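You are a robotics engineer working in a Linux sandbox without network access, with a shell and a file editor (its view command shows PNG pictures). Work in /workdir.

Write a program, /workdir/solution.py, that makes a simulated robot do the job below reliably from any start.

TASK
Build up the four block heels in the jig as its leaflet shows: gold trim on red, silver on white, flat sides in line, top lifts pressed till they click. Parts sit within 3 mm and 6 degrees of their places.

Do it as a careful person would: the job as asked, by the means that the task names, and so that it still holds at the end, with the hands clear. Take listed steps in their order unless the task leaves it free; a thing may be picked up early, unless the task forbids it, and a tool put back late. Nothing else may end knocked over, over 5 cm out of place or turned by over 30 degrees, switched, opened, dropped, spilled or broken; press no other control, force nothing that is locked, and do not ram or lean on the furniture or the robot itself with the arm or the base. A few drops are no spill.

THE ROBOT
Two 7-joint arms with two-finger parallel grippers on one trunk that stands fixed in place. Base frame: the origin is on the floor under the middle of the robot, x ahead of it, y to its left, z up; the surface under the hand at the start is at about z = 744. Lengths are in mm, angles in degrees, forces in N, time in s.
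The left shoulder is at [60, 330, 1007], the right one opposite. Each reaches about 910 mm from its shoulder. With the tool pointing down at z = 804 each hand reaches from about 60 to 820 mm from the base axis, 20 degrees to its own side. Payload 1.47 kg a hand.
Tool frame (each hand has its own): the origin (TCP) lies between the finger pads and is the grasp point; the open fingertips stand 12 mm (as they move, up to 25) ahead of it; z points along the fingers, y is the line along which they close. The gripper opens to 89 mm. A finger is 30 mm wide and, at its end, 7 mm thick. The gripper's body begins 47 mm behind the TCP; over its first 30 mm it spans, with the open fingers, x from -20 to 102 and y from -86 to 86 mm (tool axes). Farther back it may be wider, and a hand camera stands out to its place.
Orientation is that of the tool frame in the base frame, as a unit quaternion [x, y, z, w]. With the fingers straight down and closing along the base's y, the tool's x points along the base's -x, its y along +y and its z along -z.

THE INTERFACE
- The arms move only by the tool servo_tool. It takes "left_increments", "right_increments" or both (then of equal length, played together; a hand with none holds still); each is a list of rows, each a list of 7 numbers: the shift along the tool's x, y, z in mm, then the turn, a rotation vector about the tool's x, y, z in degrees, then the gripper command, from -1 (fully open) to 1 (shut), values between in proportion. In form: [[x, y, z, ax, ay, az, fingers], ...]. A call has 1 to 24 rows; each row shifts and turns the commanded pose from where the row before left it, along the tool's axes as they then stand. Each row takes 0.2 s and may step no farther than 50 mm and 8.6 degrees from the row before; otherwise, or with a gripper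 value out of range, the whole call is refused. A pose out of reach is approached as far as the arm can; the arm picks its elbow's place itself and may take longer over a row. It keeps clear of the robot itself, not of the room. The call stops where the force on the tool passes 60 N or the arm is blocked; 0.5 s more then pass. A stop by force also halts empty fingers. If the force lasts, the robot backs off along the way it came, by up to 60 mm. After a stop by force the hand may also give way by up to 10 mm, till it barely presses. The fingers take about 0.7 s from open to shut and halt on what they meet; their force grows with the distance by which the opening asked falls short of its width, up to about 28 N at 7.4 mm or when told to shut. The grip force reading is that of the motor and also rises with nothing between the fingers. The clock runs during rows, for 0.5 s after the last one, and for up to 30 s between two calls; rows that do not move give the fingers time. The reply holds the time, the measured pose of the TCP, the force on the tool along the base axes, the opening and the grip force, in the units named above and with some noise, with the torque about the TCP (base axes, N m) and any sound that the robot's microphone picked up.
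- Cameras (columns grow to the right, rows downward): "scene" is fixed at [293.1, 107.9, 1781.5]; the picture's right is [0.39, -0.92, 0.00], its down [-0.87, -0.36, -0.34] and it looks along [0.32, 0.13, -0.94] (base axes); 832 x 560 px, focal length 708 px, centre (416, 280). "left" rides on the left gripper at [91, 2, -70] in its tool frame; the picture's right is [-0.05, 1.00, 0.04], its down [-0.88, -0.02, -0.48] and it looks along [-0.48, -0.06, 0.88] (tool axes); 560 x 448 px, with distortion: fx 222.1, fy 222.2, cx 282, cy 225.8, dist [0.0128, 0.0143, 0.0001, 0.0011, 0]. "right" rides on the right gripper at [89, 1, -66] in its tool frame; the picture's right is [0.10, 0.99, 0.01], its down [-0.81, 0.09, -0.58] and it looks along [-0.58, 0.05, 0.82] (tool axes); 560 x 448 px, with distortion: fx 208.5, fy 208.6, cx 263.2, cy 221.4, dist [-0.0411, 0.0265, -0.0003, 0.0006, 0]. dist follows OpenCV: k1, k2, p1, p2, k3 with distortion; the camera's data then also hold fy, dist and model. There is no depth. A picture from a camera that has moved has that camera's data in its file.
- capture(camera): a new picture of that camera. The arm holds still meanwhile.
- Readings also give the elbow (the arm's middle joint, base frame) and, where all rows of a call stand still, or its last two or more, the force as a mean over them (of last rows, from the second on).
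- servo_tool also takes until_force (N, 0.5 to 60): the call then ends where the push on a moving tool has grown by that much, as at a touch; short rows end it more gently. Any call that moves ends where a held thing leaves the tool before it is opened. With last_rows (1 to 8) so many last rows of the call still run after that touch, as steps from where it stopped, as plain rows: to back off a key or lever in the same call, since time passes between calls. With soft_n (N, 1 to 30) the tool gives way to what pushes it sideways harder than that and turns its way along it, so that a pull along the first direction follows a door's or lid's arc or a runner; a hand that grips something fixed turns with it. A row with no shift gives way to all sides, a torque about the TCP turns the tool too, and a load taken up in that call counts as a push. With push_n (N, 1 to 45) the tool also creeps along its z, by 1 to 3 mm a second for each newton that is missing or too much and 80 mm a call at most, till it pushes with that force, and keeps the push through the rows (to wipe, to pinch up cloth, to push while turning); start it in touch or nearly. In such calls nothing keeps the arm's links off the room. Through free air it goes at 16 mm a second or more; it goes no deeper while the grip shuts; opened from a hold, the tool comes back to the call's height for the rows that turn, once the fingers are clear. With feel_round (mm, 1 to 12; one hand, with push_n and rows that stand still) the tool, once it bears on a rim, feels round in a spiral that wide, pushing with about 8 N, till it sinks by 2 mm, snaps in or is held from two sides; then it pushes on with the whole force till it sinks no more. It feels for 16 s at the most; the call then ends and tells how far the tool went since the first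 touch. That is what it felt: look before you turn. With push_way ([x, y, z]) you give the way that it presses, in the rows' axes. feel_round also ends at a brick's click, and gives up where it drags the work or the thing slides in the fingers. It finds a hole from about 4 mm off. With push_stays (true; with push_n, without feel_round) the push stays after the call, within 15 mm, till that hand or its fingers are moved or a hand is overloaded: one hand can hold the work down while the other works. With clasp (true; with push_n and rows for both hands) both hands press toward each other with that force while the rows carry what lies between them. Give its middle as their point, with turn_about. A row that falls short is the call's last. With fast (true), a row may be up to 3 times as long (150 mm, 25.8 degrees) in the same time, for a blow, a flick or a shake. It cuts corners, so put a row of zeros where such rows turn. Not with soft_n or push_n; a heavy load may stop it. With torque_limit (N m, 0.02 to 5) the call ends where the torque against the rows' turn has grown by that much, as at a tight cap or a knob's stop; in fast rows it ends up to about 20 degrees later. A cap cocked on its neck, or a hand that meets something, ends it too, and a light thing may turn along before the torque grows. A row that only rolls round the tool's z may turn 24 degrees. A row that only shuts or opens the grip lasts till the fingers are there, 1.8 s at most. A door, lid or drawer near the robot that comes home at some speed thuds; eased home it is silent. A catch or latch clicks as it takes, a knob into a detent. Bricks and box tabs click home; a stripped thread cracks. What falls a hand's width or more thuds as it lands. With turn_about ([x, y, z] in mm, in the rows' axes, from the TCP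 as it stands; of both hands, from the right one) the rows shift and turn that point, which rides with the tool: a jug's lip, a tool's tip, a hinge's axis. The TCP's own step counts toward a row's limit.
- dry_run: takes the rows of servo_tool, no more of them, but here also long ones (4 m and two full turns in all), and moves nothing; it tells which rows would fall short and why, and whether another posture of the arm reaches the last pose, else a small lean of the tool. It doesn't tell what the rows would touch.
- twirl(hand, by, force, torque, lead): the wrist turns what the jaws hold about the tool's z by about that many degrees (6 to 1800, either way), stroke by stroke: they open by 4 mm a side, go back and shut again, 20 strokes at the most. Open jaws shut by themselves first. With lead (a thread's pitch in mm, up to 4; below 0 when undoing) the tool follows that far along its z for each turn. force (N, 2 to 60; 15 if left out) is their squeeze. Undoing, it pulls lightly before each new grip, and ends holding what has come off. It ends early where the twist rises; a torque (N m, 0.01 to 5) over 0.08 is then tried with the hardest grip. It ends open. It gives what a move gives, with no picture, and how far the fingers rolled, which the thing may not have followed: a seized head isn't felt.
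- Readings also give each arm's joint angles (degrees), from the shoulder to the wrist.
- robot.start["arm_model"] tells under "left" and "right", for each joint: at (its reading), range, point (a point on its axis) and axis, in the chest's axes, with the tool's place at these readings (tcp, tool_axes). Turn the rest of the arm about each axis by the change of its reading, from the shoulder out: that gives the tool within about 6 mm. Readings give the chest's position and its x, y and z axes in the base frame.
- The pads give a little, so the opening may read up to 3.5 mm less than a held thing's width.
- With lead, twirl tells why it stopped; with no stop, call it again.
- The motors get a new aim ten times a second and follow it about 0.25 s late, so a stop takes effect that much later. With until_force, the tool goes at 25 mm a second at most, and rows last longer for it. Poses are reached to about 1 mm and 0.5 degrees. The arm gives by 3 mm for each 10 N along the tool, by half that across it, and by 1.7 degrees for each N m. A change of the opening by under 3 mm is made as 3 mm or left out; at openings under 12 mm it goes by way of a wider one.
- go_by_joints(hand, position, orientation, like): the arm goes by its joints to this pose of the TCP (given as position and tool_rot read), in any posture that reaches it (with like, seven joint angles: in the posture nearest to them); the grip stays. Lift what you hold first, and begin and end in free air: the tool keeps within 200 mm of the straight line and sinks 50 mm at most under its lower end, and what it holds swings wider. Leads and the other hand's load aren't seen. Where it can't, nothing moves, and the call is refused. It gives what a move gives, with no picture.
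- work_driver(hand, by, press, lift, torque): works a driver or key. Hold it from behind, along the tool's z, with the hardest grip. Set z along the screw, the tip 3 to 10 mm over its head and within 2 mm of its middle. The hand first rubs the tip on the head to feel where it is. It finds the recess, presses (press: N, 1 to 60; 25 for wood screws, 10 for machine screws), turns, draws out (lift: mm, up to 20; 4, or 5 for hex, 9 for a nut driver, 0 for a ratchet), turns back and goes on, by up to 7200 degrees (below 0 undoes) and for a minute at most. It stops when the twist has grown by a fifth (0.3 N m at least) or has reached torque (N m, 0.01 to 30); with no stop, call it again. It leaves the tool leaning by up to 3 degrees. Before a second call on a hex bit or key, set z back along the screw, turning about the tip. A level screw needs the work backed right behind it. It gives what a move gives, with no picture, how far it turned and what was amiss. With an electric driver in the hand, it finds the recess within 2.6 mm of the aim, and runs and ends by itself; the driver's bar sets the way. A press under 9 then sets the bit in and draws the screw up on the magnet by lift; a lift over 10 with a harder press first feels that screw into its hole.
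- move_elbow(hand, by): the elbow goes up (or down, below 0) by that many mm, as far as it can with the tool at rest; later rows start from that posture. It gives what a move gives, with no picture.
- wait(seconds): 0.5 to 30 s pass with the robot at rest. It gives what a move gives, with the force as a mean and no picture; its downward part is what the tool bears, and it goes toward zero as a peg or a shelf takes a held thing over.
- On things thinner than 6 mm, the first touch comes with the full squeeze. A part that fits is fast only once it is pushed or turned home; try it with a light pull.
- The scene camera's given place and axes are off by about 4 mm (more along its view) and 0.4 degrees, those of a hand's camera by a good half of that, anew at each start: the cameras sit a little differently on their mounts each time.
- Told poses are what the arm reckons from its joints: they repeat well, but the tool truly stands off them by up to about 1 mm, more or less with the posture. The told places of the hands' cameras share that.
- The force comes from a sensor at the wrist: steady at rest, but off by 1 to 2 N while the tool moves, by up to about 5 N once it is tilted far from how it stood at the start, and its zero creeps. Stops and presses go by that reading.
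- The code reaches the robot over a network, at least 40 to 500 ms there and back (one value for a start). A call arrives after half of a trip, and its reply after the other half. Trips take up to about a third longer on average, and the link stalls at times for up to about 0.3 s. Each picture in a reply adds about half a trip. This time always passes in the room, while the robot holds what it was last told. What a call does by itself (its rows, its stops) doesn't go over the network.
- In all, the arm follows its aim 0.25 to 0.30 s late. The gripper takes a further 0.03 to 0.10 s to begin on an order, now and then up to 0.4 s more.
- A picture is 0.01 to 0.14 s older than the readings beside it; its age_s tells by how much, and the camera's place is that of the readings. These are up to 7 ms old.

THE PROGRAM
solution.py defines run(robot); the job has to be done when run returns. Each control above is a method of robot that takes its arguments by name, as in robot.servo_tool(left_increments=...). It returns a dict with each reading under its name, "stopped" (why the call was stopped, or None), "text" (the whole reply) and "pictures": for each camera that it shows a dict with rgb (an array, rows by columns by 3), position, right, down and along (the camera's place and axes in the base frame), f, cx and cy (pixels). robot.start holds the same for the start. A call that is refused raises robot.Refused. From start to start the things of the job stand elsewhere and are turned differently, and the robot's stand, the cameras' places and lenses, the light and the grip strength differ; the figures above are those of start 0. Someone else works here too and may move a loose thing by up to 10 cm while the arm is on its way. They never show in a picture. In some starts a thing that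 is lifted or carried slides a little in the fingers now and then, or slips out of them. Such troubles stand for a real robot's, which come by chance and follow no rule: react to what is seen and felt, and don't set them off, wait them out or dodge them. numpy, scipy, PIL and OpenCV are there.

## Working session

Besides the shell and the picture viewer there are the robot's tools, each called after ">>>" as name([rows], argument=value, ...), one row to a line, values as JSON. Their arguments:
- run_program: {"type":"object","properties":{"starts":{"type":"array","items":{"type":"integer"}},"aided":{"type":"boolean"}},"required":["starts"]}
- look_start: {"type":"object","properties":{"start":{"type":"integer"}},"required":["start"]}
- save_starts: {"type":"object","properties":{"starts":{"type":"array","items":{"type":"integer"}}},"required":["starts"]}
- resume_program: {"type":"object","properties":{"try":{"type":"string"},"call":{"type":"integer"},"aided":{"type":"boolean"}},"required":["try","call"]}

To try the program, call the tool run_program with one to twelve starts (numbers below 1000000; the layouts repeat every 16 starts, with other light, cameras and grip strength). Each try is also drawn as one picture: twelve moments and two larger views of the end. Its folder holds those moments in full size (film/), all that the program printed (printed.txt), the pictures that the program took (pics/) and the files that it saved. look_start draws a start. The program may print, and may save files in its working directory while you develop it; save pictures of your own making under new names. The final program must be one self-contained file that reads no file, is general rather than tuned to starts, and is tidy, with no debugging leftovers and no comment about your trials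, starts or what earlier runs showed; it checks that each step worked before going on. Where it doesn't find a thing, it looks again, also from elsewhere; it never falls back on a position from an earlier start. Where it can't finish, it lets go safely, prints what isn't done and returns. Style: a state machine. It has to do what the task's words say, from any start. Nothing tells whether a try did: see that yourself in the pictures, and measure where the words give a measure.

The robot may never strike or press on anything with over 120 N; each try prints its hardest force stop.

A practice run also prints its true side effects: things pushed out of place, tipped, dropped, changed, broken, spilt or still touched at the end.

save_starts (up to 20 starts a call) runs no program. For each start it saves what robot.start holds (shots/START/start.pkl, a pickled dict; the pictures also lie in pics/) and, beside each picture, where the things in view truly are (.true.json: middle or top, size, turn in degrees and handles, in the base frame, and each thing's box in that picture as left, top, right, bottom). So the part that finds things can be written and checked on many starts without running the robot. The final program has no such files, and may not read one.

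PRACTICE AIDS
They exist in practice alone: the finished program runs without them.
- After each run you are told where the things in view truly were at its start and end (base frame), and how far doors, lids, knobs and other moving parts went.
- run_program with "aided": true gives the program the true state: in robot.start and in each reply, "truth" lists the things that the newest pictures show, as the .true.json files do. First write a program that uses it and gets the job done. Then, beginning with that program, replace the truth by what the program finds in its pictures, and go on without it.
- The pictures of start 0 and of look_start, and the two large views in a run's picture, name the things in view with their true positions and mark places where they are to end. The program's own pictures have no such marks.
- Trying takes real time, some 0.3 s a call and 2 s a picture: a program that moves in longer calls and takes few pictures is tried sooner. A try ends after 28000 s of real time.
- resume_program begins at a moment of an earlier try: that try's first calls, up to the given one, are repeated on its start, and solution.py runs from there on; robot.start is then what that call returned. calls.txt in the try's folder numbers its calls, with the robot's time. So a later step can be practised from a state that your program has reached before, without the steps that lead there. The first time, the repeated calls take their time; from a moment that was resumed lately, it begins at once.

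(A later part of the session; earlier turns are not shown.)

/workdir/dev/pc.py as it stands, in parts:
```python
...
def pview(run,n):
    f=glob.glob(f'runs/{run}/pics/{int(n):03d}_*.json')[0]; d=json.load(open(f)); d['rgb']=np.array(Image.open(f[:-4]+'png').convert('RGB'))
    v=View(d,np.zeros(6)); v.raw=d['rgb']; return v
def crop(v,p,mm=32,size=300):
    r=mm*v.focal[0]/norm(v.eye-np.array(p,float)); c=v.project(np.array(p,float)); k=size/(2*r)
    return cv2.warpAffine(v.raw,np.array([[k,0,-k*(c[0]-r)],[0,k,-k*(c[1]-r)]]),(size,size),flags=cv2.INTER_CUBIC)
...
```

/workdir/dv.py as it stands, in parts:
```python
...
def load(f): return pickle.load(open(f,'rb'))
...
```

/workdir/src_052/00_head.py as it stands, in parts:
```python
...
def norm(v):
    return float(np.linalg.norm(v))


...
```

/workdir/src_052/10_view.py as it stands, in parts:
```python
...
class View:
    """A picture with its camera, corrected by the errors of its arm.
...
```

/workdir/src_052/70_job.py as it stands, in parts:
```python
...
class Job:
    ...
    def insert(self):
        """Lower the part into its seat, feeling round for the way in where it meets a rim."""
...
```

>>> run_program(starts=[146,147,148,149,150,151,152,153,154,155,156,157])

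```text
start 146: the program ran to its end; ended at 1258 s after 685 calls; force stops 0; side effects: none; picture: runs/052_start146/film.png
truly, at the start (base frame, mm): keeper bar middle [718.0, 169.0, 738.0], turned -72.0 degrees; red block heel middle [492.0, 416.0, 755.0], turned -85.0 degrees; steel heel tube middle [751.0, 334.0, 755.0], turned 37.0 degrees; gold trim plate middle [618.0, -236.0, 735.0], turned -41.0 degrees; red block heel middle [658.0, 385.0, 755.0], turned 4.0 degrees; steel heel tube middle [756.0, 301.0, 755.0], turned 18.0 degrees; gold trim plate middle [721.0, -92.0, 735.0], turned -162.0 degrees; white block heel middle [804.0, -247.0, 755.0], turned 10.0 degrees; steel heel tube middle [761.0, 267.0, 755.0], turned -114.0 degrees; silver trim plate middle [815.0, 405.0, 735.0], turned 112.0 degrees; white block heel middle [502.0, -181.0, 755.0], turned -176.0 degrees; steel heel tube middle [766.0, 233.0, 755.0], turned -122.0 degrees; silver trim plate middle [433.0, 144.0, 735.0], turned 110.0 degrees; top lift middle [535.0, 128.0, 740.0], turned 0.0 degrees; top lift middle [816.0, 109.0, 748.0], turned -103.0 degrees; top lift middle [454.0, 33.0, 740.0], turned -115.0 degrees
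truly, at the end (base frame, mm): keeper bar middle [590.0, 121.0, 751.0], turned -82.0 degrees; red block heel middle [609.0, 241.0, 768.0], turned -82.0 degrees; gold trim plate middle [619.0, 164.0, 796.0], turned -82.0 degrees; red block heel middle [619.0, 163.0, 768.0], turned -84.0 degrees; gold trim plate middle [609.0, 241.0, 796.0], turned -83.0 degrees; white block heel middle [642.0, 12.0, 768.0], turned -82.0 degrees; silver trim plate middle [631.0, 88.0, 796.0], turned -83.0 degrees; white block heel middle [630.0, 88.0, 768.0], turned -82.0 degrees; steel heel tube middle [642.0, 12.0, 781.0], turned -147.0 degrees; silver trim plate middle [642.0, 12.0, 796.0], turned -82.0 degrees; top lift middle [610.0, 241.0, 799.0], turned -82.0 degrees; top lift middle [620.0, 163.0, 799.0], turned -82.0 degrees; top lift middle [631.0, 88.0, 799.0], turned -82.0 degrees; top lift middle [642.0, 12.0, 799.0], turned -81.0 degrees; clamp nut middle [404.0, 599.0, 741.0], turned -107.0 degrees
heel 2: the part is not where it was
lift 4: no hand can get at the part
All four heels are built up.

start 147: the program ran to its end; ended at 1078 s after 627 calls; force stops 0; side effects: none; picture: runs/052_start147/film.png
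truly, at the start (base frame, mm): keeper bar middle [702.0, 8.0, 750.0], turned -76.0 degrees; red block heel middle [550.0, -211.0, 767.0], turned -24.0 degrees; steel heel tube middle [677.0, 330.0, 767.0], turned 57.0 degrees; gold trim plate middle [689.0, 405.0, 748.0], turned -68.0 degrees; red block heel middle [597.0, 424.0, 767.0], turned 107.0 degrees; steel heel tube middle [683.0, 297.0, 767.0], turned -44.0 degrees; gold trim plate middle [436.0, 420.0, 748.0], turned -145.0 degrees; white block heel middle [513.0, 288.0, 767.0], turned 127.0 degrees; steel heel tube middle [689.0, 265.0, 767.0], turned 118.0 degrees; silver trim plate middle [438.0, -131.0, 748.0], turned -82.0 degrees; white block heel middle [591.0, -328.0, 767.0], turned -13.0 degrees; steel heel tube middle [695.0, 232.0, 767.0], turned 3.0 degrees; silver trim plate middle [645.0, -159.0, 748.0], turned 54.0 degrees; top lift middle [452.0, -4.0, 752.0], turned 68.0 degrees; top lift middle [680.0, -312.0, 752.0], turned 135.0 degrees; top lift middle [509.0, 179.0, 752.0], turned 118.0 degrees
truly, at the end (base frame, mm): keeper bar middle [567.0, 79.0, 763.0], turned -86.0 degrees; red block heel middle [599.0, 118.0, 779.0], turned -85.0 degrees; gold trim plate middle [600.0, 118.0, 807.0], turned -86.0 degrees; red block heel middle [595.0, 193.0, 779.0], turned -86.0 degrees; gold trim plate middle [596.0, 193.0, 807.0], turned -86.0 degrees; white block heel middle [605.0, 45.0, 779.0], turned -87.0 degrees; steel heel tube middle [605.0, 45.0, 792.0], turned 154.0 degrees; silver trim plate middle [605.0, 44.0, 807.0], turned -86.0 degrees; white block heel middle [610.0, -31.0, 779.0], turned -86.0 degrees; steel heel tube middle [611.0, -31.0, 792.0], turned -40.0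 degrees; silver trim plate middle [611.0, -30.0, 807.0], turned -87.0 degrees; top lift middle [600.0, 118.0, 809.0], turned -84.0 degrees; top lift middle [611.0, -31.0, 809.0], turned -85.0 degrees; top lift middle [596.0, 193.0, 809.0], turned -86.0 degrees; top lift middle [605.0, 45.0, 809.0], turned -86.0 degrees
All four heels are built up.

start 148: the program ran to its end; ended at 1044 s after 615 calls; force stops 0; side effects: none; picture: runs/052_start148/film.png
truly, at the start (base frame, mm): keeper bar middle [655.0, -2.0, 745.0], turned -90.0 degrees; red block heel middle [433.0, 77.0, 762.0], turned -90.0 degrees; steel heel tube middle [745.0, 198.0, 763.0], turned -7.0 degrees; gold trim plate middle [700.0, 263.0, 742.0], turned -35.0 degrees; red block heel middle [478.0, 386.0, 762.0], turned 28.0 degrees; steel heel tube middle [735.0, 165.0, 763.0], turned -167.0 degrees; gold trim plate middle [443.0, -186.0, 742.0], turned -78.0 degrees; white block heel middle [405.0, -286.0, 762.0], turned 4.0 degrees; steel heel tube middle [724.0, 132.0, 763.0], turned -91.0 degrees; silver trim plate middle [583.0, -313.0, 742.0], turned -13.0 degrees; white block heel middle [512.0, -314.0, 762.0], turned 37.0 degrees; steel heel tube middle [713.0, 100.0, 763.0], turned 62.0 degrees; silver trim plate middle [761.0, 267.0, 742.0], turned 61.0 degrees; top lift middle [499.0, -25.0, 747.0], turned 179.0 degrees; top lift middle [518.0, 256.0, 747.0], turned -12.0 degrees; top lift middle [628.0, -233.0, 747.0], turned -143.0 degrees
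truly, at the end (base frame, mm): keeper bar middle [552.0, 11.0, 758.0], turned 91.0 degrees; red block heel middle [587.0, 50.0, 775.0], turned -89.0 degrees; gold trim plate middle [586.0, 127.0, 804.0], turned -89.0 degrees; red block heel middle [586.0, 127.0, 775.0], turned -89.0 degrees; gold trim plate middle [589.0, 50.0, 804.0], turned -90.0 degrees; white block heel middle [588.0, -27.0, 775.0], turned -88.0 degrees; silver trim plate middle [591.0, -105.0, 804.0], turned -89.0 degrees; white block heel middle [590.0, -105.0, 775.0], turned -89.0 degrees; steel heel tube middle [590.0, -105.0, 788.0], turned 59.0 degrees; silver trim plate middle [589.0, -27.0, 804.0], turned -88.0 degrees; top lift middle [588.0, 50.0, 806.0], turned -89.0 degrees; top lift middle [587.0, 127.0, 806.0], turned -90.0 degrees; top lift middle [589.0, -27.0, 806.0], turned -86.0 degrees; top lift middle [590.0, -105.0, 806.0], turned -89.0 degrees
All four heels are built up.

start 149: the program ran to its end; ended at 1157 s after 683 calls; force stops 0; side effects: none; picture: runs/052_start149/film.png
truly, at the start (base frame, mm): keeper bar middle [707.0, -72.0, 743.0], turned -98.0 degrees; red block heel middle [514.0, -232.0, 759.0], turned -106.0 degrees; steel heel tube middle [704.0, 249.0, 759.0], turned 160.0 degrees; gold trim plate middle [756.0, -306.0, 741.0], turned -172.0 degrees; red block heel middle [434.0, 73.0, 759.0], turned 72.0 degrees; steel heel tube middle [722.0, 224.0, 759.0], turned -146.0 degrees; gold trim plate middle [768.0, 342.0, 741.0], turned -42.0 degrees; white block heel middle [521.0, 266.0, 759.0], turned -57.0 degrees; steel heel tube middle [739.0, 199.0, 759.0], turned 168.0 degrees; silver trim plate middle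 [535.0, 360.0, 741.0], turned -121.0 degrees; white block heel middle [423.0, -139.0, 759.0], turned -172.0 degrees; steel heel tube middle [757.0, 174.0, 759.0], turned -108.0 degrees; silver trim plate middle [539.0, -348.0, 741.0], turned 64.0 degrees; top lift middle [666.0, 294.0, 745.0], turned 109.0 degrees; top lift middle [496.0, -55.0, 745.0], turned 29.0 degrees; top lift middle [660.0, -278.0, 745.0], turned 150.0 degrees
truly, at the end (base frame, mm): keeper bar middle [593.0, 20.0, 755.0], turned -92.0 degrees; red block heel middle [627.0, 52.0, 770.0], turned -93.0 degrees; gold trim plate middle [627.0, 53.0, 796.0], turned -93.0 degrees; red block heel middle [628.0, 122.0, 770.0], turned -92.0 degrees; steel heel tube middle [627.0, 53.0, 782.0], turned -148.0 degrees; gold trim plate middle [628.0, 122.0, 796.0], turned -92.0 degrees; white block heel middle [624.0, -17.0, 770.0], turned -90.0 degrees; steel heel tube middle [624.0, -17.0, 782.0], turned -163.0 degrees; silver trim plate middle [624.0, -17.0, 796.0], turned -92.0 degrees; white block heel middle [620.0, -85.0, 770.0], turned -92.0 degrees; silver trim plate middle [621.0, -86.0, 796.0], turned -92.0 degrees; top lift middle [628.0, 122.0, 798.0], turned -91.0 degrees; top lift middle [627.0, 52.0, 798.0], turned -93.0 degrees; top lift middle [621.0, -85.0, 798.0], turned -92.0 degrees; top lift middle [624.0, -17.0, 798.0], turned -89.0 degrees
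heel 4: the part is not where it was
heel 4: it does not go home
heel 4: it does not go home
keeper: it did not go in
keeper: it did not go in
All four heels are built up.

start 150: the program ran to its end; ended at 1476 s after 797 calls; force stops 0; side effects: none; picture: runs/052_start150/film.png
truly, at the start (base frame, mm): keeper bar middle [661.0, 94.0, 740.0], turned -94.0 degrees; red block heel middle [428.0, 204.0, 755.0], turned -167.0 degrees; steel heel tube middle [734.0, 200.0, 756.0], turned 133.0 degrees; gold trim plate middle [550.0, 229.0, 737.0], turned 99.0 degrees; red block heel middle [503.0, -319.0, 755.0], turned -41.0 degrees; steel heel tube middle [728.0, 170.0, 756.0], turned -19.0 degrees; gold trim plate middle [655.0, -141.0, 737.0], turned 35.0 degrees; white block heel middle [461.0, -166.0, 755.0], turned -103.0 degrees; steel heel tube middle [721.0, 139.0, 756.0], turned -35.0 degrees; silver trim plate middle [536.0, -251.0, 737.0], turned 13.0 degrees; white block heel middle [615.0, 332.0, 755.0], turned 14.0 degrees; steel heel tube middle [715.0, 109.0, 756.0], turned -131.0 degrees; silver trim plate middle [302.0, 268.0, 737.0], turned 134.0 degrees; top lift middle [734.0, -259.0, 742.0], turned 75.0 degrees; top lift middle [543.0, -162.0, 742.0], turned -34.0 degrees; top lift middle [449.0, -22.0, 742.0], turned -85.0 degrees
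truly, at the end (base frame, mm): keeper bar middle [540.0, 28.0, 752.0], turned -87.0 degrees; red block heel middle [567.0, 135.0, 767.0], turned -87.0 degrees; gold trim plate middle [568.0, 135.0, 793.0], turned -88.0 degrees; red block heel middle [571.0, 65.0, 767.0], turned -89.0 degrees; gold trim plate middle [571.0, 66.0, 793.0], turned -89.0 degrees; white block heel middle [577.0, -75.0, 767.0], turned -88.0 degrees; steel heel tube middle [573.0, -5.0, 779.0], turned -49.0 degrees; silver trim plate middle [578.0, -76.0, 793.0], turned -88.0 degrees; white block heel middle [573.0, -5.0, 767.0], turned -88.0 degrees; steel heel tube middle [578.0, -75.0, 779.0], turned -110.0 degrees; silver trim plate middle [574.0, -5.0, 793.0], turned -88.0 degrees; top lift middle [574.0, -5.0, 795.0], turned -88.0 degrees; top lift middle [571.0, 65.0, 795.0], turned -86.0 degrees; top lift middle [568.0, 135.0, 795.0], turned -87.0 degrees; top lift middle [578.0, -75.0, 795.0], turned -87.0 degrees
heel 1: the part did not come along
heel 1: the part did not come along
heel 2: the right arm was stopped on its way: stopped (right hand): the held thing left the tool; the commanded pose is now the measured one
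All four heels are built up.

start 151: the program ran to its end; ended at 929 s after 552 calls; force stops 0; side effects: none; picture: runs/052_start151/film.png
truly, at the start (base frame, mm): keeper bar middle [694.0, -36.0, 740.0], turned -80.0 degrees; red block heel middle [406.0, -197.0, 757.0], turned 150.0 degrees; steel heel tube middle [782.0, 219.0, 757.0], turned -127.0 degrees; gold trim plate middle [451.0, 95.0, 737.0], turned -153.0 degrees; red block heel middle [746.0, 323.0, 757.0], turned -129.0 degrees; steel heel tube middle [779.0, 186.0, 757.0], turned -25.0 degrees; gold trim plate middle [691.0, -295.0, 737.0], turned 82.0 degrees; white block heel middle [470.0, -59.0, 757.0], turned -72.0 degrees; steel heel tube middle [776.0, 153.0, 757.0], turned 21.0 degrees; silver trim plate middle [480.0, -329.0, 737.0], turned -7.0 degrees; white block heel middle [446.0, 265.0, 757.0], turned 130.0 degrees; steel heel tube middle [773.0, 119.0, 757.0], turned 3.0 degrees; silver trim plate middle [653.0, 277.0, 737.0], turned 68.0 degrees; top lift middle [563.0, -236.0, 742.0], turned -42.0 degrees; top lift middle [458.0, 37.0, 742.0], turned -175.0 degrees; top lift middle [679.0, -244.0, 742.0], turned -78.0 degrees
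truly, at the end (base frame, mm): keeper bar middle [567.0, -19.0, 753.0], turned -87.0 degrees; red block heel middle [599.0, 19.0, 769.0], turned -88.0 degrees; steel heel tube middle [595.0, 94.0, 782.0], turned -110.0 degrees; gold trim plate middle [595.0, 93.0, 797.0], turned -87.0 degrees; red block heel middle [595.0, 94.0, 769.0], turned -87.0 degrees; steel heel tube middle [600.0, 19.0, 782.0], turned 7.0 degrees; gold trim plate middle [600.0, 19.0, 797.0], turned -89.0 degrees; white block heel middle [607.0, -131.0, 769.0], turned -87.0 degrees; steel heel tube middle [603.0, -56.0, 782.0], turned -12.0 degrees; silver trim plate middle [608.0, -132.0, 797.0], turned -87.0 degrees; white block heel middle [602.0, -56.0, 769.0], turned -88.0 degrees; steel heel tube middle [607.0, -131.0, 782.0], turned -10.0 degrees; silver trim plate middle [603.0, -56.0, 797.0], turned -88.0 degrees; top lift middle [600.0, 19.0, 799.0], turned -87.0 degrees; top lift middle [595.0, 94.0, 799.0], turned -89.0 degrees; top lift middle [603.0, -56.0, 799.0], turned -88.0 degrees
All four heels are built up.

start 152: the program ran to its end; ended at 1036 s after 612 calls; force stops 0; side effects: none; picture: runs/052_start152/film.png
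truly, at the start (base frame, mm): keeper bar middle [686.0, 99.0, 738.0], turned -85.0 degrees; red block heel middle [476.0, -267.0, 755.0], turned -164.0 degrees; steel heel tube middle [747.0, 319.0, 755.0], turned -77.0 degrees; gold trim plate middle [805.0, 348.0, 735.0], turned 82.0 degrees; red block heel middle [463.0, 207.0, 755.0], turned 166.0 degrees; steel heel tube middle [754.0, 286.0, 755.0], turned -46.0 degrees; gold trim plate middle [614.0, -173.0, 735.0], turned -158.0 degrees; white block heel middle [488.0, -111.0, 755.0], turned -25.0 degrees; steel heel tube middle [762.0, 253.0, 755.0], turned 23.0 degrees; silver trim plate middle [724.0, -185.0, 735.0], turned -154.0 degrees; white block heel middle [373.0, 315.0, 755.0], turned -29.0 degrees; steel heel tube middle [770.0, 220.0, 755.0], turned 120.0 degrees; silver trim plate middle [704.0, 458.0, 735.0], turned 41.0 degrees; top lift middle [457.0, 89.0, 740.0], turned -21.0 degrees; top lift middle [787.0, 72.0, 748.0], turned 138.0 degrees; top lift middle [776.0, -245.0, 740.0], turned -65.0 degrees
truly, at the end (base frame, mm): keeper bar middle [577.0, 97.0, 751.0], turned -83.0 degrees; red block heel middle [607.0, 140.0, 768.0], turned -81.0 degrees; gold trim plate middle [599.0, 216.0, 796.0], turned -83.0 degrees; red block heel middle [599.0, 215.0, 768.0], turned -83.0 degrees; gold trim plate middle [608.0, 141.0, 796.0], turned -82.0 degrees; white block heel middle [626.0, -13.0, 768.0], turned -83.0 degrees; silver trim plate middle [626.0, -13.0, 796.0], turned -83.0 degrees; white block heel middle [617.0, 64.0, 768.0], turned -83.0 degrees; silver trim plate middle [617.0, 63.0, 796.0], turned -83.0 degrees; top lift middle [599.0, 215.0, 798.0], turned -83.0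 degrees; top lift middle [607.0, 140.0, 798.0], turned -82.0 degrees; top lift middle [627.0, -13.0, 798.0], turned -84.0 degrees; top lift middle [618.0, 64.0, 798.0], turned -85.0 degrees; spare glue bottle middle [381.0, 482.0, 817.0], turned 139.0 degrees; clamp nut middle [419.0, 602.0, 740.0], turned -86.0 degrees
All four heels are built up.

start 153: the program ran to its end; ended at 1058 s after 561 calls; force stops 0; side effects: none; picture: runs/052_start153/film.png
truly, at the start (base frame, mm): keeper bar middle [649.0, 28.0, 752.0], turned -86.0 degrees; red block heel middle [499.0, 219.0, 768.0], turned 6.0 degrees; steel heel tube middle [744.0, 181.0, 768.0], turned -84.0 degrees; gold trim plate middle [475.0, 63.0, 750.0], turned 137.0 degrees; red block heel middle [557.0, 246.0, 768.0], turned 171.0 degrees; steel heel tube middle [749.0, 151.0, 768.0], turned -105.0 degrees; gold trim plate middle [606.0, -209.0, 750.0], turned 164.0 degrees; white block heel middle [399.0, -65.0, 768.0], turned 20.0 degrees; steel heel tube middle [755.0, 121.0, 768.0], turned 140.0 degrees; silver trim plate middle [661.0, 307.0, 750.0], turned -160.0 degrees; white block heel middle [437.0, 9.0, 768.0], turned -132.0 degrees; steel heel tube middle [761.0, 90.0, 768.0], turned -180.0 degrees; silver trim plate middle [519.0, -333.0, 750.0], turned -23.0 degrees; top lift middle [583.0, 188.0, 754.0], turned -174.0 degrees; top lift middle [753.0, -315.0, 754.0], turned -75.0 degrees; top lift middle [465.0, -217.0, 754.0], turned 41.0 degrees
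truly, at the end (base frame, mm): keeper bar middle [539.0, -1.0, 764.0], turned -89.0 degrees; red block heel middle [570.0, 34.0, 779.0], turned -90.0 degrees; gold trim plate middle [570.0, 105.0, 805.0], turned -89.0 degrees; red block heel middle [569.0, 104.0, 779.0], turned -89.0 degrees; steel heel tube middle [571.0, 34.0, 791.0], turned -140.0 degrees; gold trim plate middle [571.0, 34.0, 805.0], turned -90.0 degrees; white block heel middle [572.0, -105.0, 779.0], turned -89.0 degrees; steel heel tube middle [571.0, -36.0, 791.0], turned 143.0 degrees; silver trim plate middle [572.0, -35.0, 805.0], turned -89.0 degrees; white block heel middle [571.0, -36.0, 779.0], turned -89.0 degrees; silver trim plate middle [572.0, -106.0, 805.0], turned -89.0 degrees; top lift middle [570.0, 104.0, 807.0], turned -89.0 degrees; top lift middle [572.0, -105.0, 807.0], turned -90.0 degrees; top lift middle [571.0, 34.0, 807.0], turned -91.0 degrees; top lift middle [572.0, -36.0, 807.0], turned -91.0 degrees
All four heels are built up.

start 154: the program ran to its end; ended at 1121 s after 649 calls; force stops 0; side effects: none; picture: runs/052_start154/film.png
truly, at the start (base frame, mm): keeper bar middle [670.0, 86.0, 748.0], turned -95.0 degrees; red block heel middle [337.0, -21.0, 763.0], turned 173.0 degrees; steel heel tube middle [735.0, 240.0, 764.0], turned -30.0 degrees; gold trim plate middle [816.0, 345.0, 746.0], turned -74.0 degrees; red block heel middle [445.0, 113.0, 763.0], turned -81.0 degrees; steel heel tube middle [734.0, 209.0, 764.0], turned 76.0 degrees; gold trim plate middle [587.0, 396.0, 746.0], turned -159.0 degrees; white block heel middle [688.0, 329.0, 763.0], turned 98.0 degrees; steel heel tube middle [734.0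, 179.0, 764.0], turned 103.0 degrees; silver trim plate middle [629.0, -321.0, 746.0], turned 89.0 degrees; white block heel middle [548.0, 339.0, 763.0], turned -166.0 degrees; steel heel tube middle [734.0, 148.0, 764.0], turned -130.0 degrees; silver trim plate middle [518.0, -262.0, 746.0], turned -47.0 degrees; top lift middle [673.0, -140.0, 750.0], turned -20.0 degrees; top lift middle [784.0, -206.0, 750.0], turned 98.0 degrees; top lift middle [577.0, -319.0, 750.0], turned 8.0 degrees
truly, at the end (base frame, mm): keeper bar middle [553.0, 94.0, 759.0], turned -88.0 degrees; red block heel middle [584.0, 130.0, 775.0], turned -88.0 degrees; gold trim plate middle [585.0, 130.0, 800.0], turned -88.0 degrees; red block heel middle [582.0, 199.0, 775.0], turned -89.0 degrees; gold trim plate middle [583.0, 200.0, 800.0], turned -87.0 degrees; white block heel middle [588.0, -8.0, 775.0], turned -86.0 degrees; silver trim plate middle [588.0, -8.0, 800.0], turned -88.0 degrees; white block heel middle [586.0, 62.0, 775.0], turned -88.0 degrees; steel heel tube middle [589.0, -8.0, 786.0], turned -128.0 degrees; silver trim plate middle [587.0, 62.0, 800.0], turned -89.0 degrees; top lift middle [583.0, 199.0, 802.0], turned -89.0 degrees; top lift middle [587.0, 62.0, 802.0], turned -87.0 degrees; top lift middle [589.0, -8.0, 802.0], turned -88.0 degrees; top lift middle [585.0, 130.0, 802.0], turned -86.0 degrees
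trim 2: the fingers did not get the part
All four heels are built up.

start 155: the program ran to its end; ended at 1183 s after 455 calls; force stops 0; side effects: none; picture: runs/052_start155/film.png
truly, at the start (base frame, mm): keeper bar middle [653.0, 373.0, 753.0], turned -89.0 degrees; red block heel middle [725.0, 687.0, 768.0], turned -127.0 degrees; steel heel tube middle [736.0, 535.0, 769.0], turned -173.0 degrees; gold trim plate middle [365.0, 669.0, 750.0], turned -150.0 degrees; red block heel middle [346.0, 481.0, 768.0], turned -132.0 degrees; steel heel tube middle [729.0, 504.0, 769.0], turned 2.0 degrees; gold trim plate middle [606.0, 155.0, 750.0], turned -116.0 degrees; white block heel middle [440.0, 399.0, 768.0], turned -96.0 degrees; steel heel tube middle [722.0, 473.0, 769.0], turned -135.0 degrees; silver trim plate middle [760.0, -6.0, 750.0], turned 180.0 degrees; white block heel middle [576.0, 102.0, 768.0], turned 69.0 degrees; steel heel tube middle [715.0, 443.0, 769.0], turned -132.0 degrees; silver trim plate middle [484.0, 608.0, 750.0], turned -95.0 degrees; top lift middle [544.0, 716.0, 755.0], turned -111.0 degrees; top lift middle [675.0, 154.0, 755.0], turned -121.0 degrees; top lift middle [435.0, 197.0, 755.0], turned 4.0 degrees
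truly, at the end (base frame, mm): keeper bar middle [533.0, 361.0, 764.0], turned 95.0 degrees; red block heel middle [557.0, 470.0, 780.0], turned -87.0 degrees; steel heel tube middle [558.0, 470.0, 792.0], turned -154.0 degrees; gold trim plate middle [365.0, 669.0, 750.0], turned -150.0 degrees; red block heel middle [563.0, 400.0, 780.0], turned -85.0 degrees; steel heel tube middle [564.0, 400.0, 792.0], turned -5.0 degrees; gold trim plate middle [606.0, 155.0, 750.0], turned -116.0 degrees; white block heel middle [575.0, 258.0, 780.0], turned -85.0 degrees; steel heel tube middle [569.0, 329.0, 792.0], turned -151.0 degrees; silver trim plate middle [760.0, -6.0, 750.0], turned 180.0 degrees; white block heel middle [569.0, 328.0, 780.0], turned -85.0 degrees; steel heel tube middle [593.0, 272.0, 783.0], turned -158.0 degrees; silver trim plate middle [484.0, 608.0, 750.0], turned -95.0 degrees; top lift middle [544.0, 716.0, 755.0], turned -111.0 degrees; top lift middle [675.0, 154.0, 755.0], turned -121.0 degrees; top lift middle [435.0, 197.0, 755.0], turned 4.0 degrees
heel 4: the part is not where it was
tube 4: the left arm was stopped on its way: stopped (left hand): the held thing left the tool; the commanded pose is now the measured one
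tube 4: it is not in its place
tube 4: the fingers did not get the part
tube 4: no hand can get at the part
tube 4: no hand can get at the part
tube 4: the part is not where it was
tube 4: no hand can get at the part
tube 4: the part is not where it was
tube 4: the fingers met something
tube 4: the fingers did not get the part
Not done: tube 4, trim 1, trim 2, trim 3, trim 4, lift 1, lift 2, lift 3, lift 4

start 156: the program ran to its end; ended at 1019 s after 601 calls; force stops 0; side effects: none; picture: runs/052_start156/film.png
truly, at the start (base frame, mm): keeper bar middle [714.0, 75.0, 746.0], turned -86.0 degrees; red block heel middle [714.0, 337.0, 762.0], turned -44.0 degrees; steel heel tube middle [765.0, 210.0, 762.0], turned 93.0 degrees; gold trim plate middle [410.0, 214.0, 744.0], turned -125.0 degrees; red block heel middle [816.0, 299.0, 762.0], turned 92.0 degrees; steel heel tube middle [772.0, 179.0, 762.0], turned 143.0 degrees; gold trim plate middle [506.0, 108.0, 744.0], turned 107.0 degrees; white block heel middle [464.0, 43.0, 762.0], turned 94.0 degrees; steel heel tube middle [779.0, 148.0, 762.0], turned -155.0 degrees; silver trim plate middle [471.0, -130.0, 744.0], turned -130.0 degrees; white block heel middle [602.0, -201.0, 762.0], turned 33.0 degrees; steel heel tube middle [785.0, 117.0, 762.0], turned 134.0 degrees; silver trim plate middle [379.0, 74.0, 744.0], turned -33.0 degrees; top lift middle [700.0, -192.0, 748.0], turned 171.0 degrees; top lift middle [462.0, 148.0, 748.0], turned 118.0 degrees; top lift middle [538.0, -85.0, 748.0], turned -105.0 degrees
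truly, at the end (base frame, mm): keeper bar middle [586.0, 53.0, 758.0], turned -92.0 degrees; red block heel middle [624.0, 159.0, 774.0], turned -92.0 degrees; gold trim plate middle [625.0, 159.0, 800.0], turned -92.0 degrees; red block heel middle [620.0, 88.0, 774.0], turned -94.0 degrees; gold trim plate middle [620.0, 88.0, 800.0], turned -94.0 degrees; white block heel middle [618.0, 18.0, 774.0], turned -92.0 degrees; silver trim plate middle [615.0, -54.0, 800.0], turned -93.0 degrees; white block heel middle [614.0, -54.0, 774.0], turned -93.0 degrees; steel heel tube middle [615.0, -53.0, 786.0], turned 98.0 degrees; silver trim plate middle [618.0, 18.0, 800.0], turned -92.0 degrees; top lift middle [615.0, -54.0, 802.0], turned -92.0 degrees; top lift middle [625.0, 159.0, 802.0], turned -92.0 degrees; top lift middle [621.0, 88.0, 802.0], turned -93.0 degrees; top lift middle [618.0, 18.0, 802.0], turned -93.0 degrees
All four heels are built up.

start 157: the program ran to its end; ended at 1250 s after 730 calls; force stops 0; side effects: none; picture: runs/052_start157/film.png
truly, at the start (base frame, mm): keeper bar middle [743.0, 102.0, 747.0], turned -88.0 degrees; red block heel middle [529.0, -27.0, 764.0], turned -157.0 degrees; steel heel tube middle [820.0, 250.0, 764.0], turned 161.0 degrees; gold trim plate middle [674.0, 298.0, 744.0], turned -113.0 degrees; red block heel middle [524.0, -149.0, 764.0], turned 150.0 degrees; steel heel tube middle [824.0, 216.0, 764.0], turned -71.0 degrees; gold trim plate middle [745.0, 392.0, 744.0], turned -5.0 degrees; white block heel middle [536.0, 194.0, 764.0], turned -11.0 degrees; steel heel tube middle [828.0, 182.0, 764.0], turned -19.0 degrees; silver trim plate middle [536.0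, -324.0, 744.0], turned 110.0 degrees; white block heel middle [424.0, 261.0, 764.0], turned 22.0 degrees; steel heel tube middle [833.0, 148.0, 764.0], turned -138.0 degrees; silver trim plate middle [610.0, -137.0, 744.0], turned 78.0 degrees; top lift middle [783.0, -241.0, 749.0], turned 17.0 degrees; top lift middle [587.0, -192.0, 749.0], turned 123.0 degrees; top lift middle [487.0, 78.0, 749.0], turned -137.0 degrees
truly, at the end (base frame, mm): keeper bar middle [595.0, 84.0, 760.0], turned -95.0 degrees; red block heel middle [641.0, 196.0, 777.0], turned -95.0 degrees; gold trim plate middle [636.0, 119.0, 805.0], turned -95.0 degrees; red block heel middle [635.0, 119.0, 777.0], turned -96.0 degrees; gold trim plate middle [642.0, 196.0, 805.0], turned -98.0 degrees; white block heel middle [621.0, -34.0, 777.0], turned -95.0 degrees; silver trim plate middle [622.0, -34.0, 805.0], turned -97.0 degrees; white block heel middle [627.0, 42.0, 777.0], turned -95.0 degrees; silver trim plate middle [626.0, 41.0, 805.0], turned -96.0 degrees; top lift middle [621.0, -34.0, 808.0], turned -96.0 degrees; top lift middle [627.0, 42.0, 808.0], turned -95.0 degrees; top lift middle [642.0, 196.0, 808.0], turned -97.0 degrees; top lift middle [636.0, 119.0, 808.0], turned -94.0 degrees
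heel 1: the left arm was stopped on its way: stopped (left hand): the held thing left the tool; the commanded pose is now the measured one
heel 1: it is not in its place
trim 2: the part has slipped
trim 2: the part has slipped
trim 2: the part has slipped
lift 4: no hand can get at the part
All four heels are built up.
```

```bash
cd /workdir
cat > t.py <<'EOF'
import numpy as np
D={146:[(590,121,-82),(609,241,-82,609,241,-83,610,241,-82),(619,163,-84,619,164,-82,620,163,-82),(630,88,-82,631,88,-83,631,88,-82),(642,12,-82,642,12,-82,642,12,-81)],
147:[(567,79,-86),(595,193,-86,596,193,-86,596,193,-86),(599,118,-85,600,118,-86,600,118,-84),(605,45,-87,605,44,-86,605,45,-86),(610,-31,-86,611,-30,-87,611,-31,-85)],
148:[(552,11,-89),(586,127,-89,586,127,-89,587,127,-90),(587,50,-89,589,50,-90,588,50,-89),(588,-27,-88,589,-27,-88,589,-27,-86),(590,-105,-89,591,-105,-89,590,-105,-89)],
149:[(593,20,-92),(628,122,-92,628,122,-92,628,122,-91),(627,52,-93,627,53,-93,627,52,-93),(624,-17,-90,624,-17,-92,624,-17,-89),(620,-85,-92,621,-86,-92,621,-85,-92)],
150:[(540,28,-87),(567,135,-87,568,135,-88,568,135,-87),(571,65,-89,571,66,-89,571,65,-86),(573,-5,-88,574,-5,-88,574,-5,-88),(577,-75,-88,578,-76,-88,578,-75,-87)],
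151:[(567,-19,-87),(595,94,-87,595,93,-87,595,94,-89),(599,19,-88,600,19,-89,600,19,-87),(602,-56,-88,603,-56,-88,603,-56,-88),(607,-131,-87,608,-132,-87,608,-132,-87)],
152:[(577,97,-83),(599,215,-83,599,216,-83,599,215,-83),(607,140,-81,608,141,-82,607,140,-82),(617,64,-83,617,63,-83,618,64,-85),(626,-13,-83,626,-13,-83,627,-13,-84)],
153:[(539,-1,-89),(569,104,-89,570,105,-89,570,104,-89),(570,34,-90,571,34,-90,571,34,-91),(571,-36,-89,572,-35,-89,572,-36,-91),(572,-105,-89,572,-106,-89,572,-105,-90)],
154:[(553,94,-88),(582,199,-89,583,200,-87,583,199,-89),(584,130,-88,585,130,-88,585,130,-86),(586,62,-88,587,62,-89,587,62,-87),(588,-8,-86,588,-8,-88,589,-8,-88)],
156:[(586,53,-92),(624,159,-92,625,159,-92,625,159,-92),(620,88,-94,620,88,-94,621,88,-93),(618,18,-92,618,18,-92,618,18,-93),(614,-54,-93,615,-54,-93,615,-54,-92)],
157:[(595,84,-95),(641,196,-95,642,196,-98,642,196,-97),(635,119,-96,636,119,-95,636,119,-94),(627,42,-95,626,41,-96,627,42,-95),(621,-34,-95,622,-34,-97,621,-34,-96)]}
for s,(k,*N) in D.items():
    N=np.array(N,float).reshape(4,3,3); d=N[0,0,:2]-N[3,0,:2]; sc=np.hypot(*d)/3/69.87
    a=np.radians(k[2]+90); ex=np.array([np.cos(a),np.sin(a)]); ey=np.array([-ex[1],ex[0]])
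    P=np.array(k[:2])+sc*(33.13*ex+np.outer(1.5-np.arange(4),69.87*ey))
    e=N[...,:2]-P[:,None]
    print(s,'max mm %.1f'%np.linalg.norm(e,axis=2).max(),'max deg',np.abs(N[...,2]-k[2]).max())
EOF
python3 t.py; ls runs/052_start151/film; ls runs/052_start151/pics | tail -4; cat dev/pc.py; for s in 146 147 148 149 150 151 152 153 154 156 157; do echo -n "$s:$(grep -ci -E 'click|snap' runs/052_start$s/calls.txt) "; done; tail -3 runs/052_start151/calls.txt | cut -c1-200
```

```text
146 max mm 2.2 max deg 2.0
147 max mm 1.5 max deg 2.0
148 max mm 1.3 max deg 3.0
149 max mm 2.1 max deg 3.0
150 max mm 2.0 max deg 2.0
151 max mm 2.9 max deg 2.0
152 max mm 1.6 max deg 2.0
153 max mm 2.1 max deg 2.0
154 max mm 1.6 max deg 2.0
156 max mm 2.1 max deg 2.0
157 max mm 2.5 max deg 3.0
00_0s.png
01_23s.png
02_72s.png
03_120s.png
04_174s.png
05_216s.png
06_298s.png
07_373s.png
08_532s.png
09_658s.png
10_856s.png
11_929s.png
585_right.json
585_right.png
599_right.json
599_right.png
import json,sys
from dv import *
from PIL import Image
def pview(run,n):
    f=glob.glob(f'runs/{run}/pics/{int(n):03d}_*.json')[0]; d=json.load(open(f)); d['rgb']=np.array(Image.open(f[:-4]+'png').convert('RGB'))
    v=View(d,np.zeros(6)); v.raw=d['rgb']; return v
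def crop(v,p,mm=32,size=300):
    r=mm*v.focal[0]/norm(v.eye-np.array(p,float)); c=v.project(np.array(p,float)); k=size/(2*r)
    return cv2.warpAffine(v.raw,np.array([[k,0,-k*(c[0]-r)],[0,k,-k*(c[1]-r)]]),(size,size),flags=cv2.INTER_CUBIC)
if __name__=='__main__':
    run=sys.argv[1]; p=eval(sys.argv[2])
    ims=[crop(pview(run,n),p) for n in sys.argv[3:]]
    while len(ims)%4: ims.append(ims[0]*0)
    cv2.imwrite('v/a.png',np.vstack([np.hstack(ims[i:i+4]) for i in range(0,len(ims),4)])[...,::-1])
146:0 147:0 148:0 149:0 150:0 151:0 152:0 153:0 154:0 156:0 157:0 550 924.2 s go_by_joints
551 926.8 s go_by_joints
552 929.4 s go_by_joints
```

```bash
cd /workdir && cat > t2.py <<'EOF'
from dev.pc import *
J={146:(625,126),147:(602,81),148:(588,11),149:(625,18),150:(572,30),151:(601,-18),152:(612,102),153:(570,0),154:(585,96),155:(566,364),156:(619,53),157:(631,80)}
ims=[]
for s,p in J.items():
    run=f'052_start{s}'; f=f'runs/{run}/pics/000_scene.json'; d=json.load(open(f)); im=np.array(Image.open(sorted(glob.glob(f'runs/{run}/film/*.png'))[-1]).convert('RGB'))
    d['rgb']=im; v=View(d,np.zeros(8)); v.raw=im
    c=crop(v,(*p,790),210,380); cv2.putText(c,str(s),(5,25),0,.8,(255,255,0),2); ims.append(c)
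print(im.shape)
cv2.imwrite('v/ends052.png',np.vstack([np.hstack(ims[i:i+4]) for i in range(0,12,4)])[...,::-1])
EOF
python3 t2.py
```

```text
(400, 640, 3)
```

View /workdir/v/ends052.png

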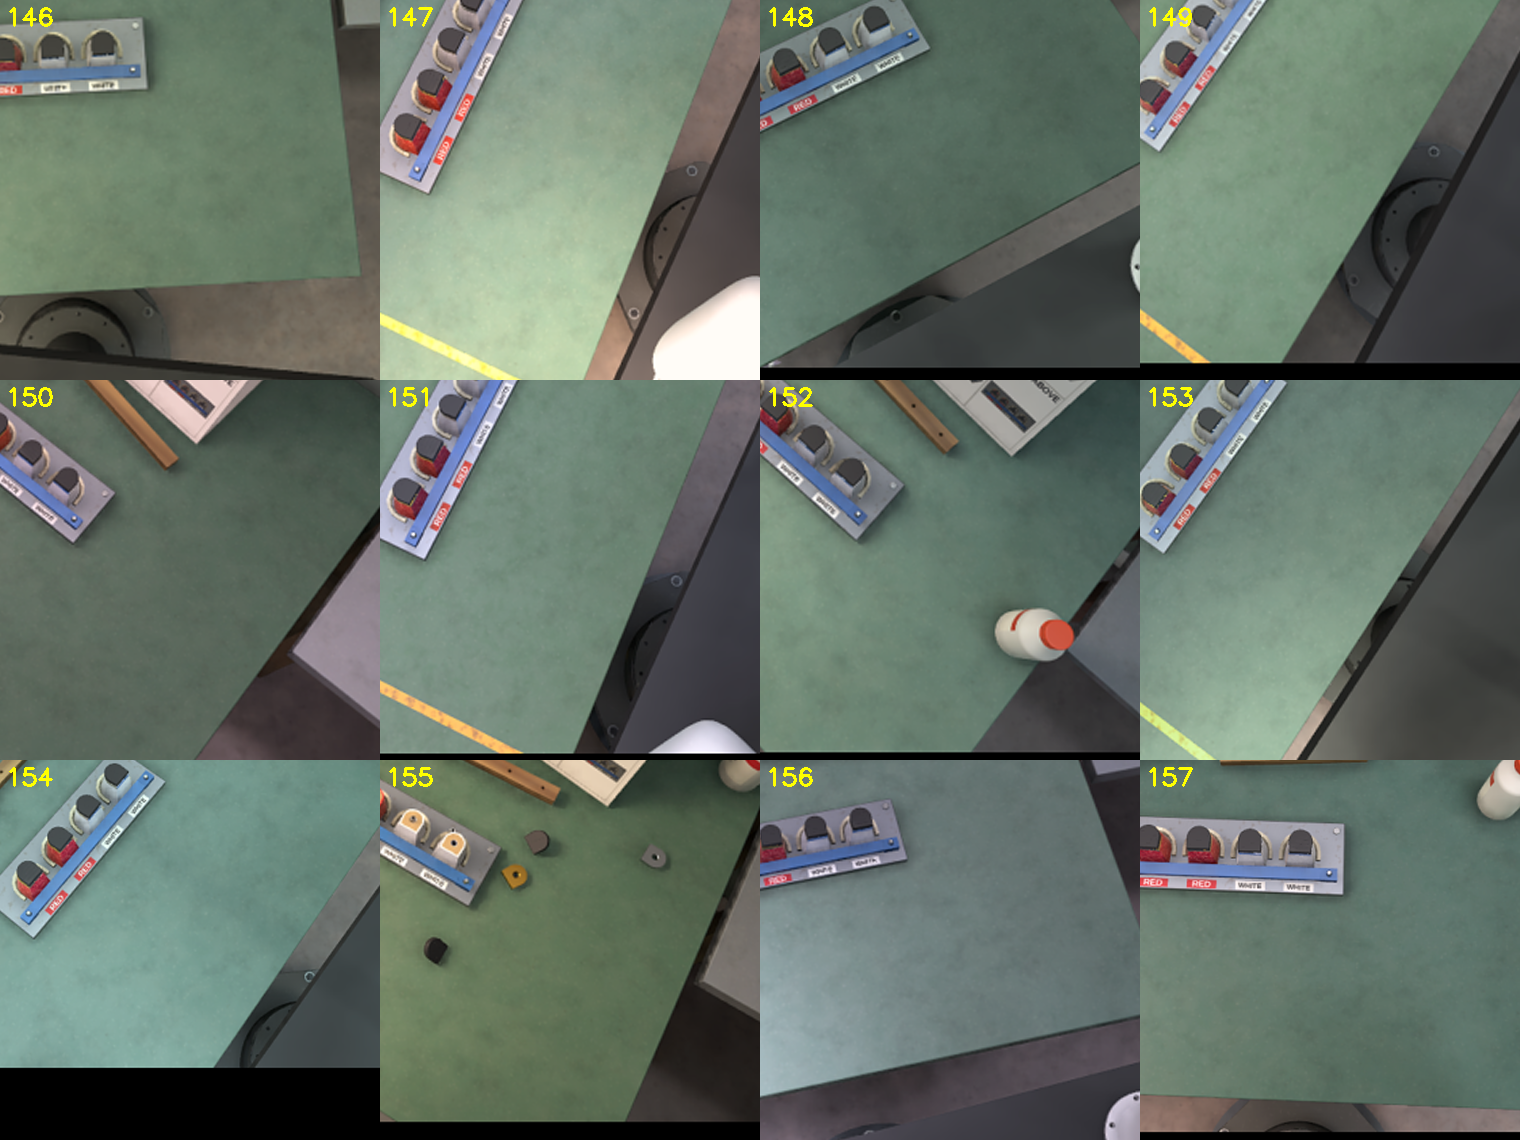

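```bash
cd /workdir && python3 - <<'EOF'
s=open('t2.py').read()
s=s.replace("    d['rgb']=im;","    H,W=np.array(Image.open(f[:-4]+'png')).shape[:2]; k=min(400/H,640/W); d['f']*=k; d['fy']=d['f']; d['cx']=(d['cx']-W/2)*k+320; d['cy']=(d['cy']-H/2)*k+200\n    d['rgb']=im;").replace('210,380','185,380')
open('t2.py','w').write(s)
EOF
python3 t2.py; cp t2.py dev/ends.py; python3 - <<'EOF'
import sys; sys.path.insert(0,'/workdir')
from dev.pc import *
run='052_start155'
ns=sorted(int(f.split('/')[-1].split('_')[0]) for f in glob.glob(f'runs/{run}/pics/*.json') if '/000_' not in f)
print(ns[55:])
EOF
```

```text
(400, 640, 3)
[204, 206, 210, 212, 217, 222, 231, 237, 239, 243, 245, 250, 256, 264, 273, 276, 279, 284, 288, 295, 299, 301, 306, 310, 317, 321, 323, 328, 332, 341, 345, 347, 352, 356, 358, 360, 364, 367, 369, 375, 377, 389, 391, 393, 396, 398, 400, 402, 404, 406, 410, 412, 414, 416, 423, 425, 427, 432, 434, 436, 440, 443, 445, 448, 451, 453, 456, 459, 461, 463, 467, 470, 472, 474, 477, 479, 484, 486, 489, 492, 494]
```

View /workdir/v/ends052.png

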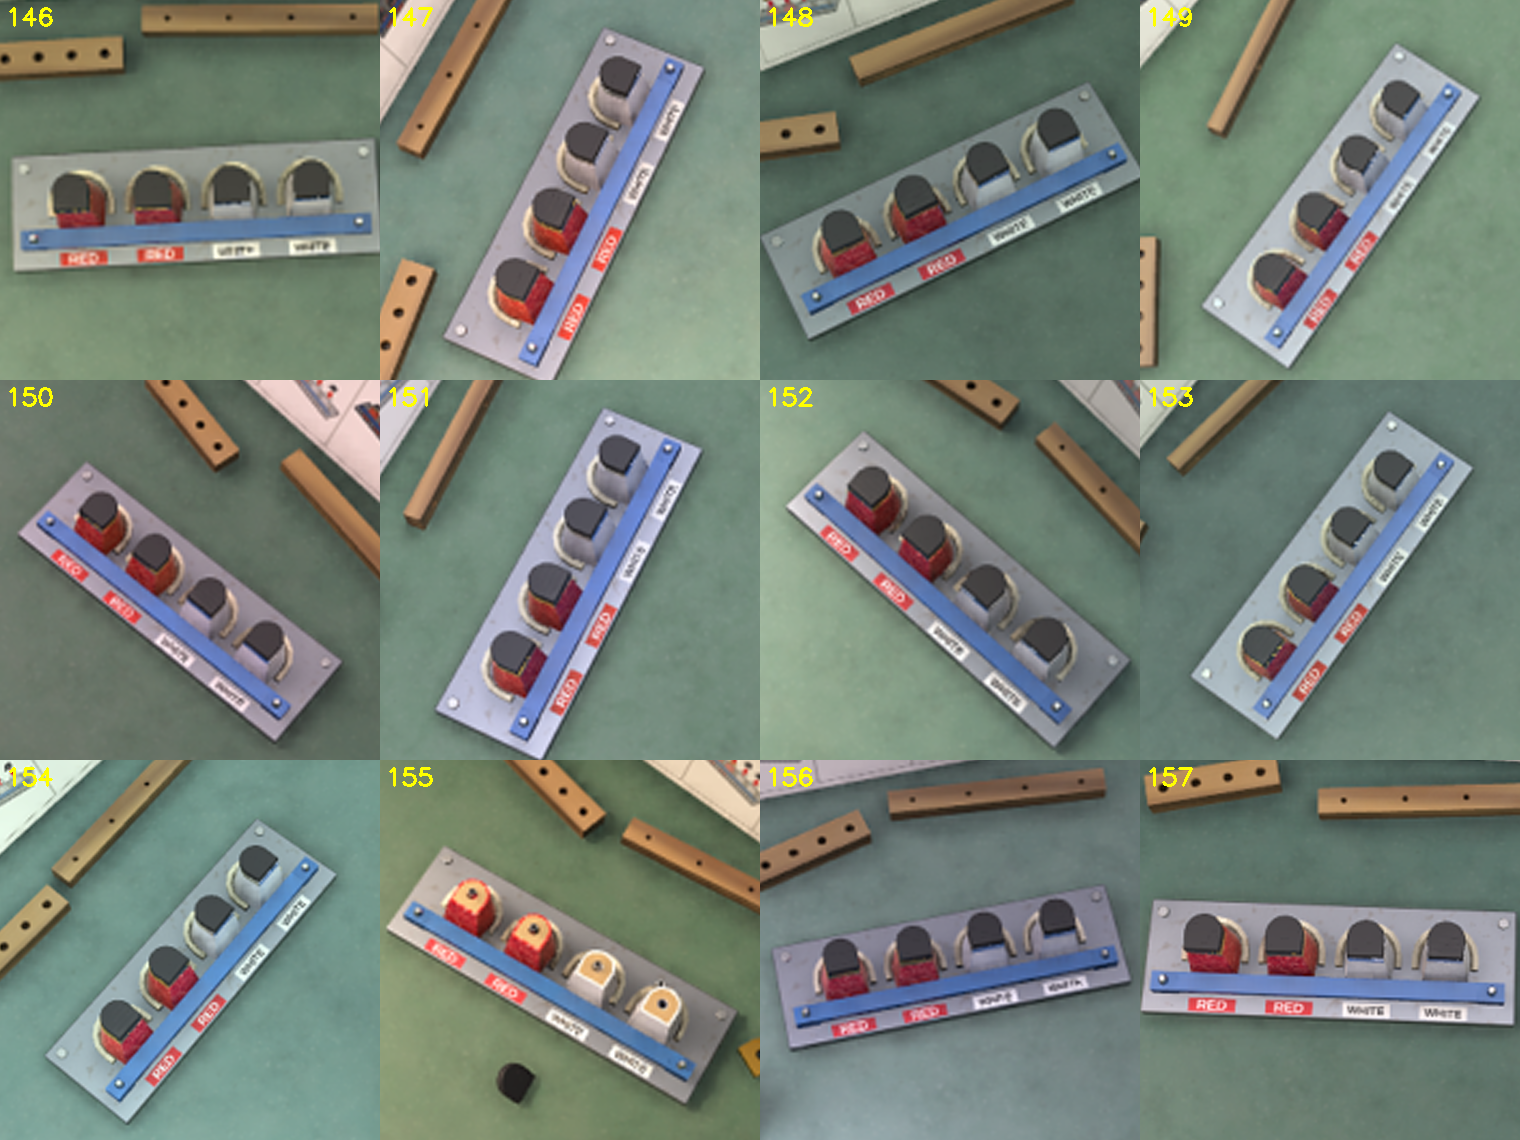

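```bash
cd /workdir; python3 - <<'EOF'
import sys; sys.path.insert(0,'/workdir')
from dev.pc import *
run='052_start155'
ns=[352,356,358,360,364,367,369,375,377,389,391,393,396,398,400,402,404,406,410,412,414,416,423,425,427,432,434,436,440,443,445,448,451,453,456,459,461,463,467,470,472,474,477,479,484,486,489,492,494]
ims=[]
for n in ns[1:]:
    c=crop(pview(run,n),(588,268,790),36,190); cv2.putText(c,str(n),(3,15),0,.5,(255,255,0),1); ims.append(c)
cv2.imwrite('v/a155.png',np.vstack([np.hstack(ims[i:i+8]) for i in range(0,48,8)])[...,::-1])
EOF
```

```text
(no output)
```

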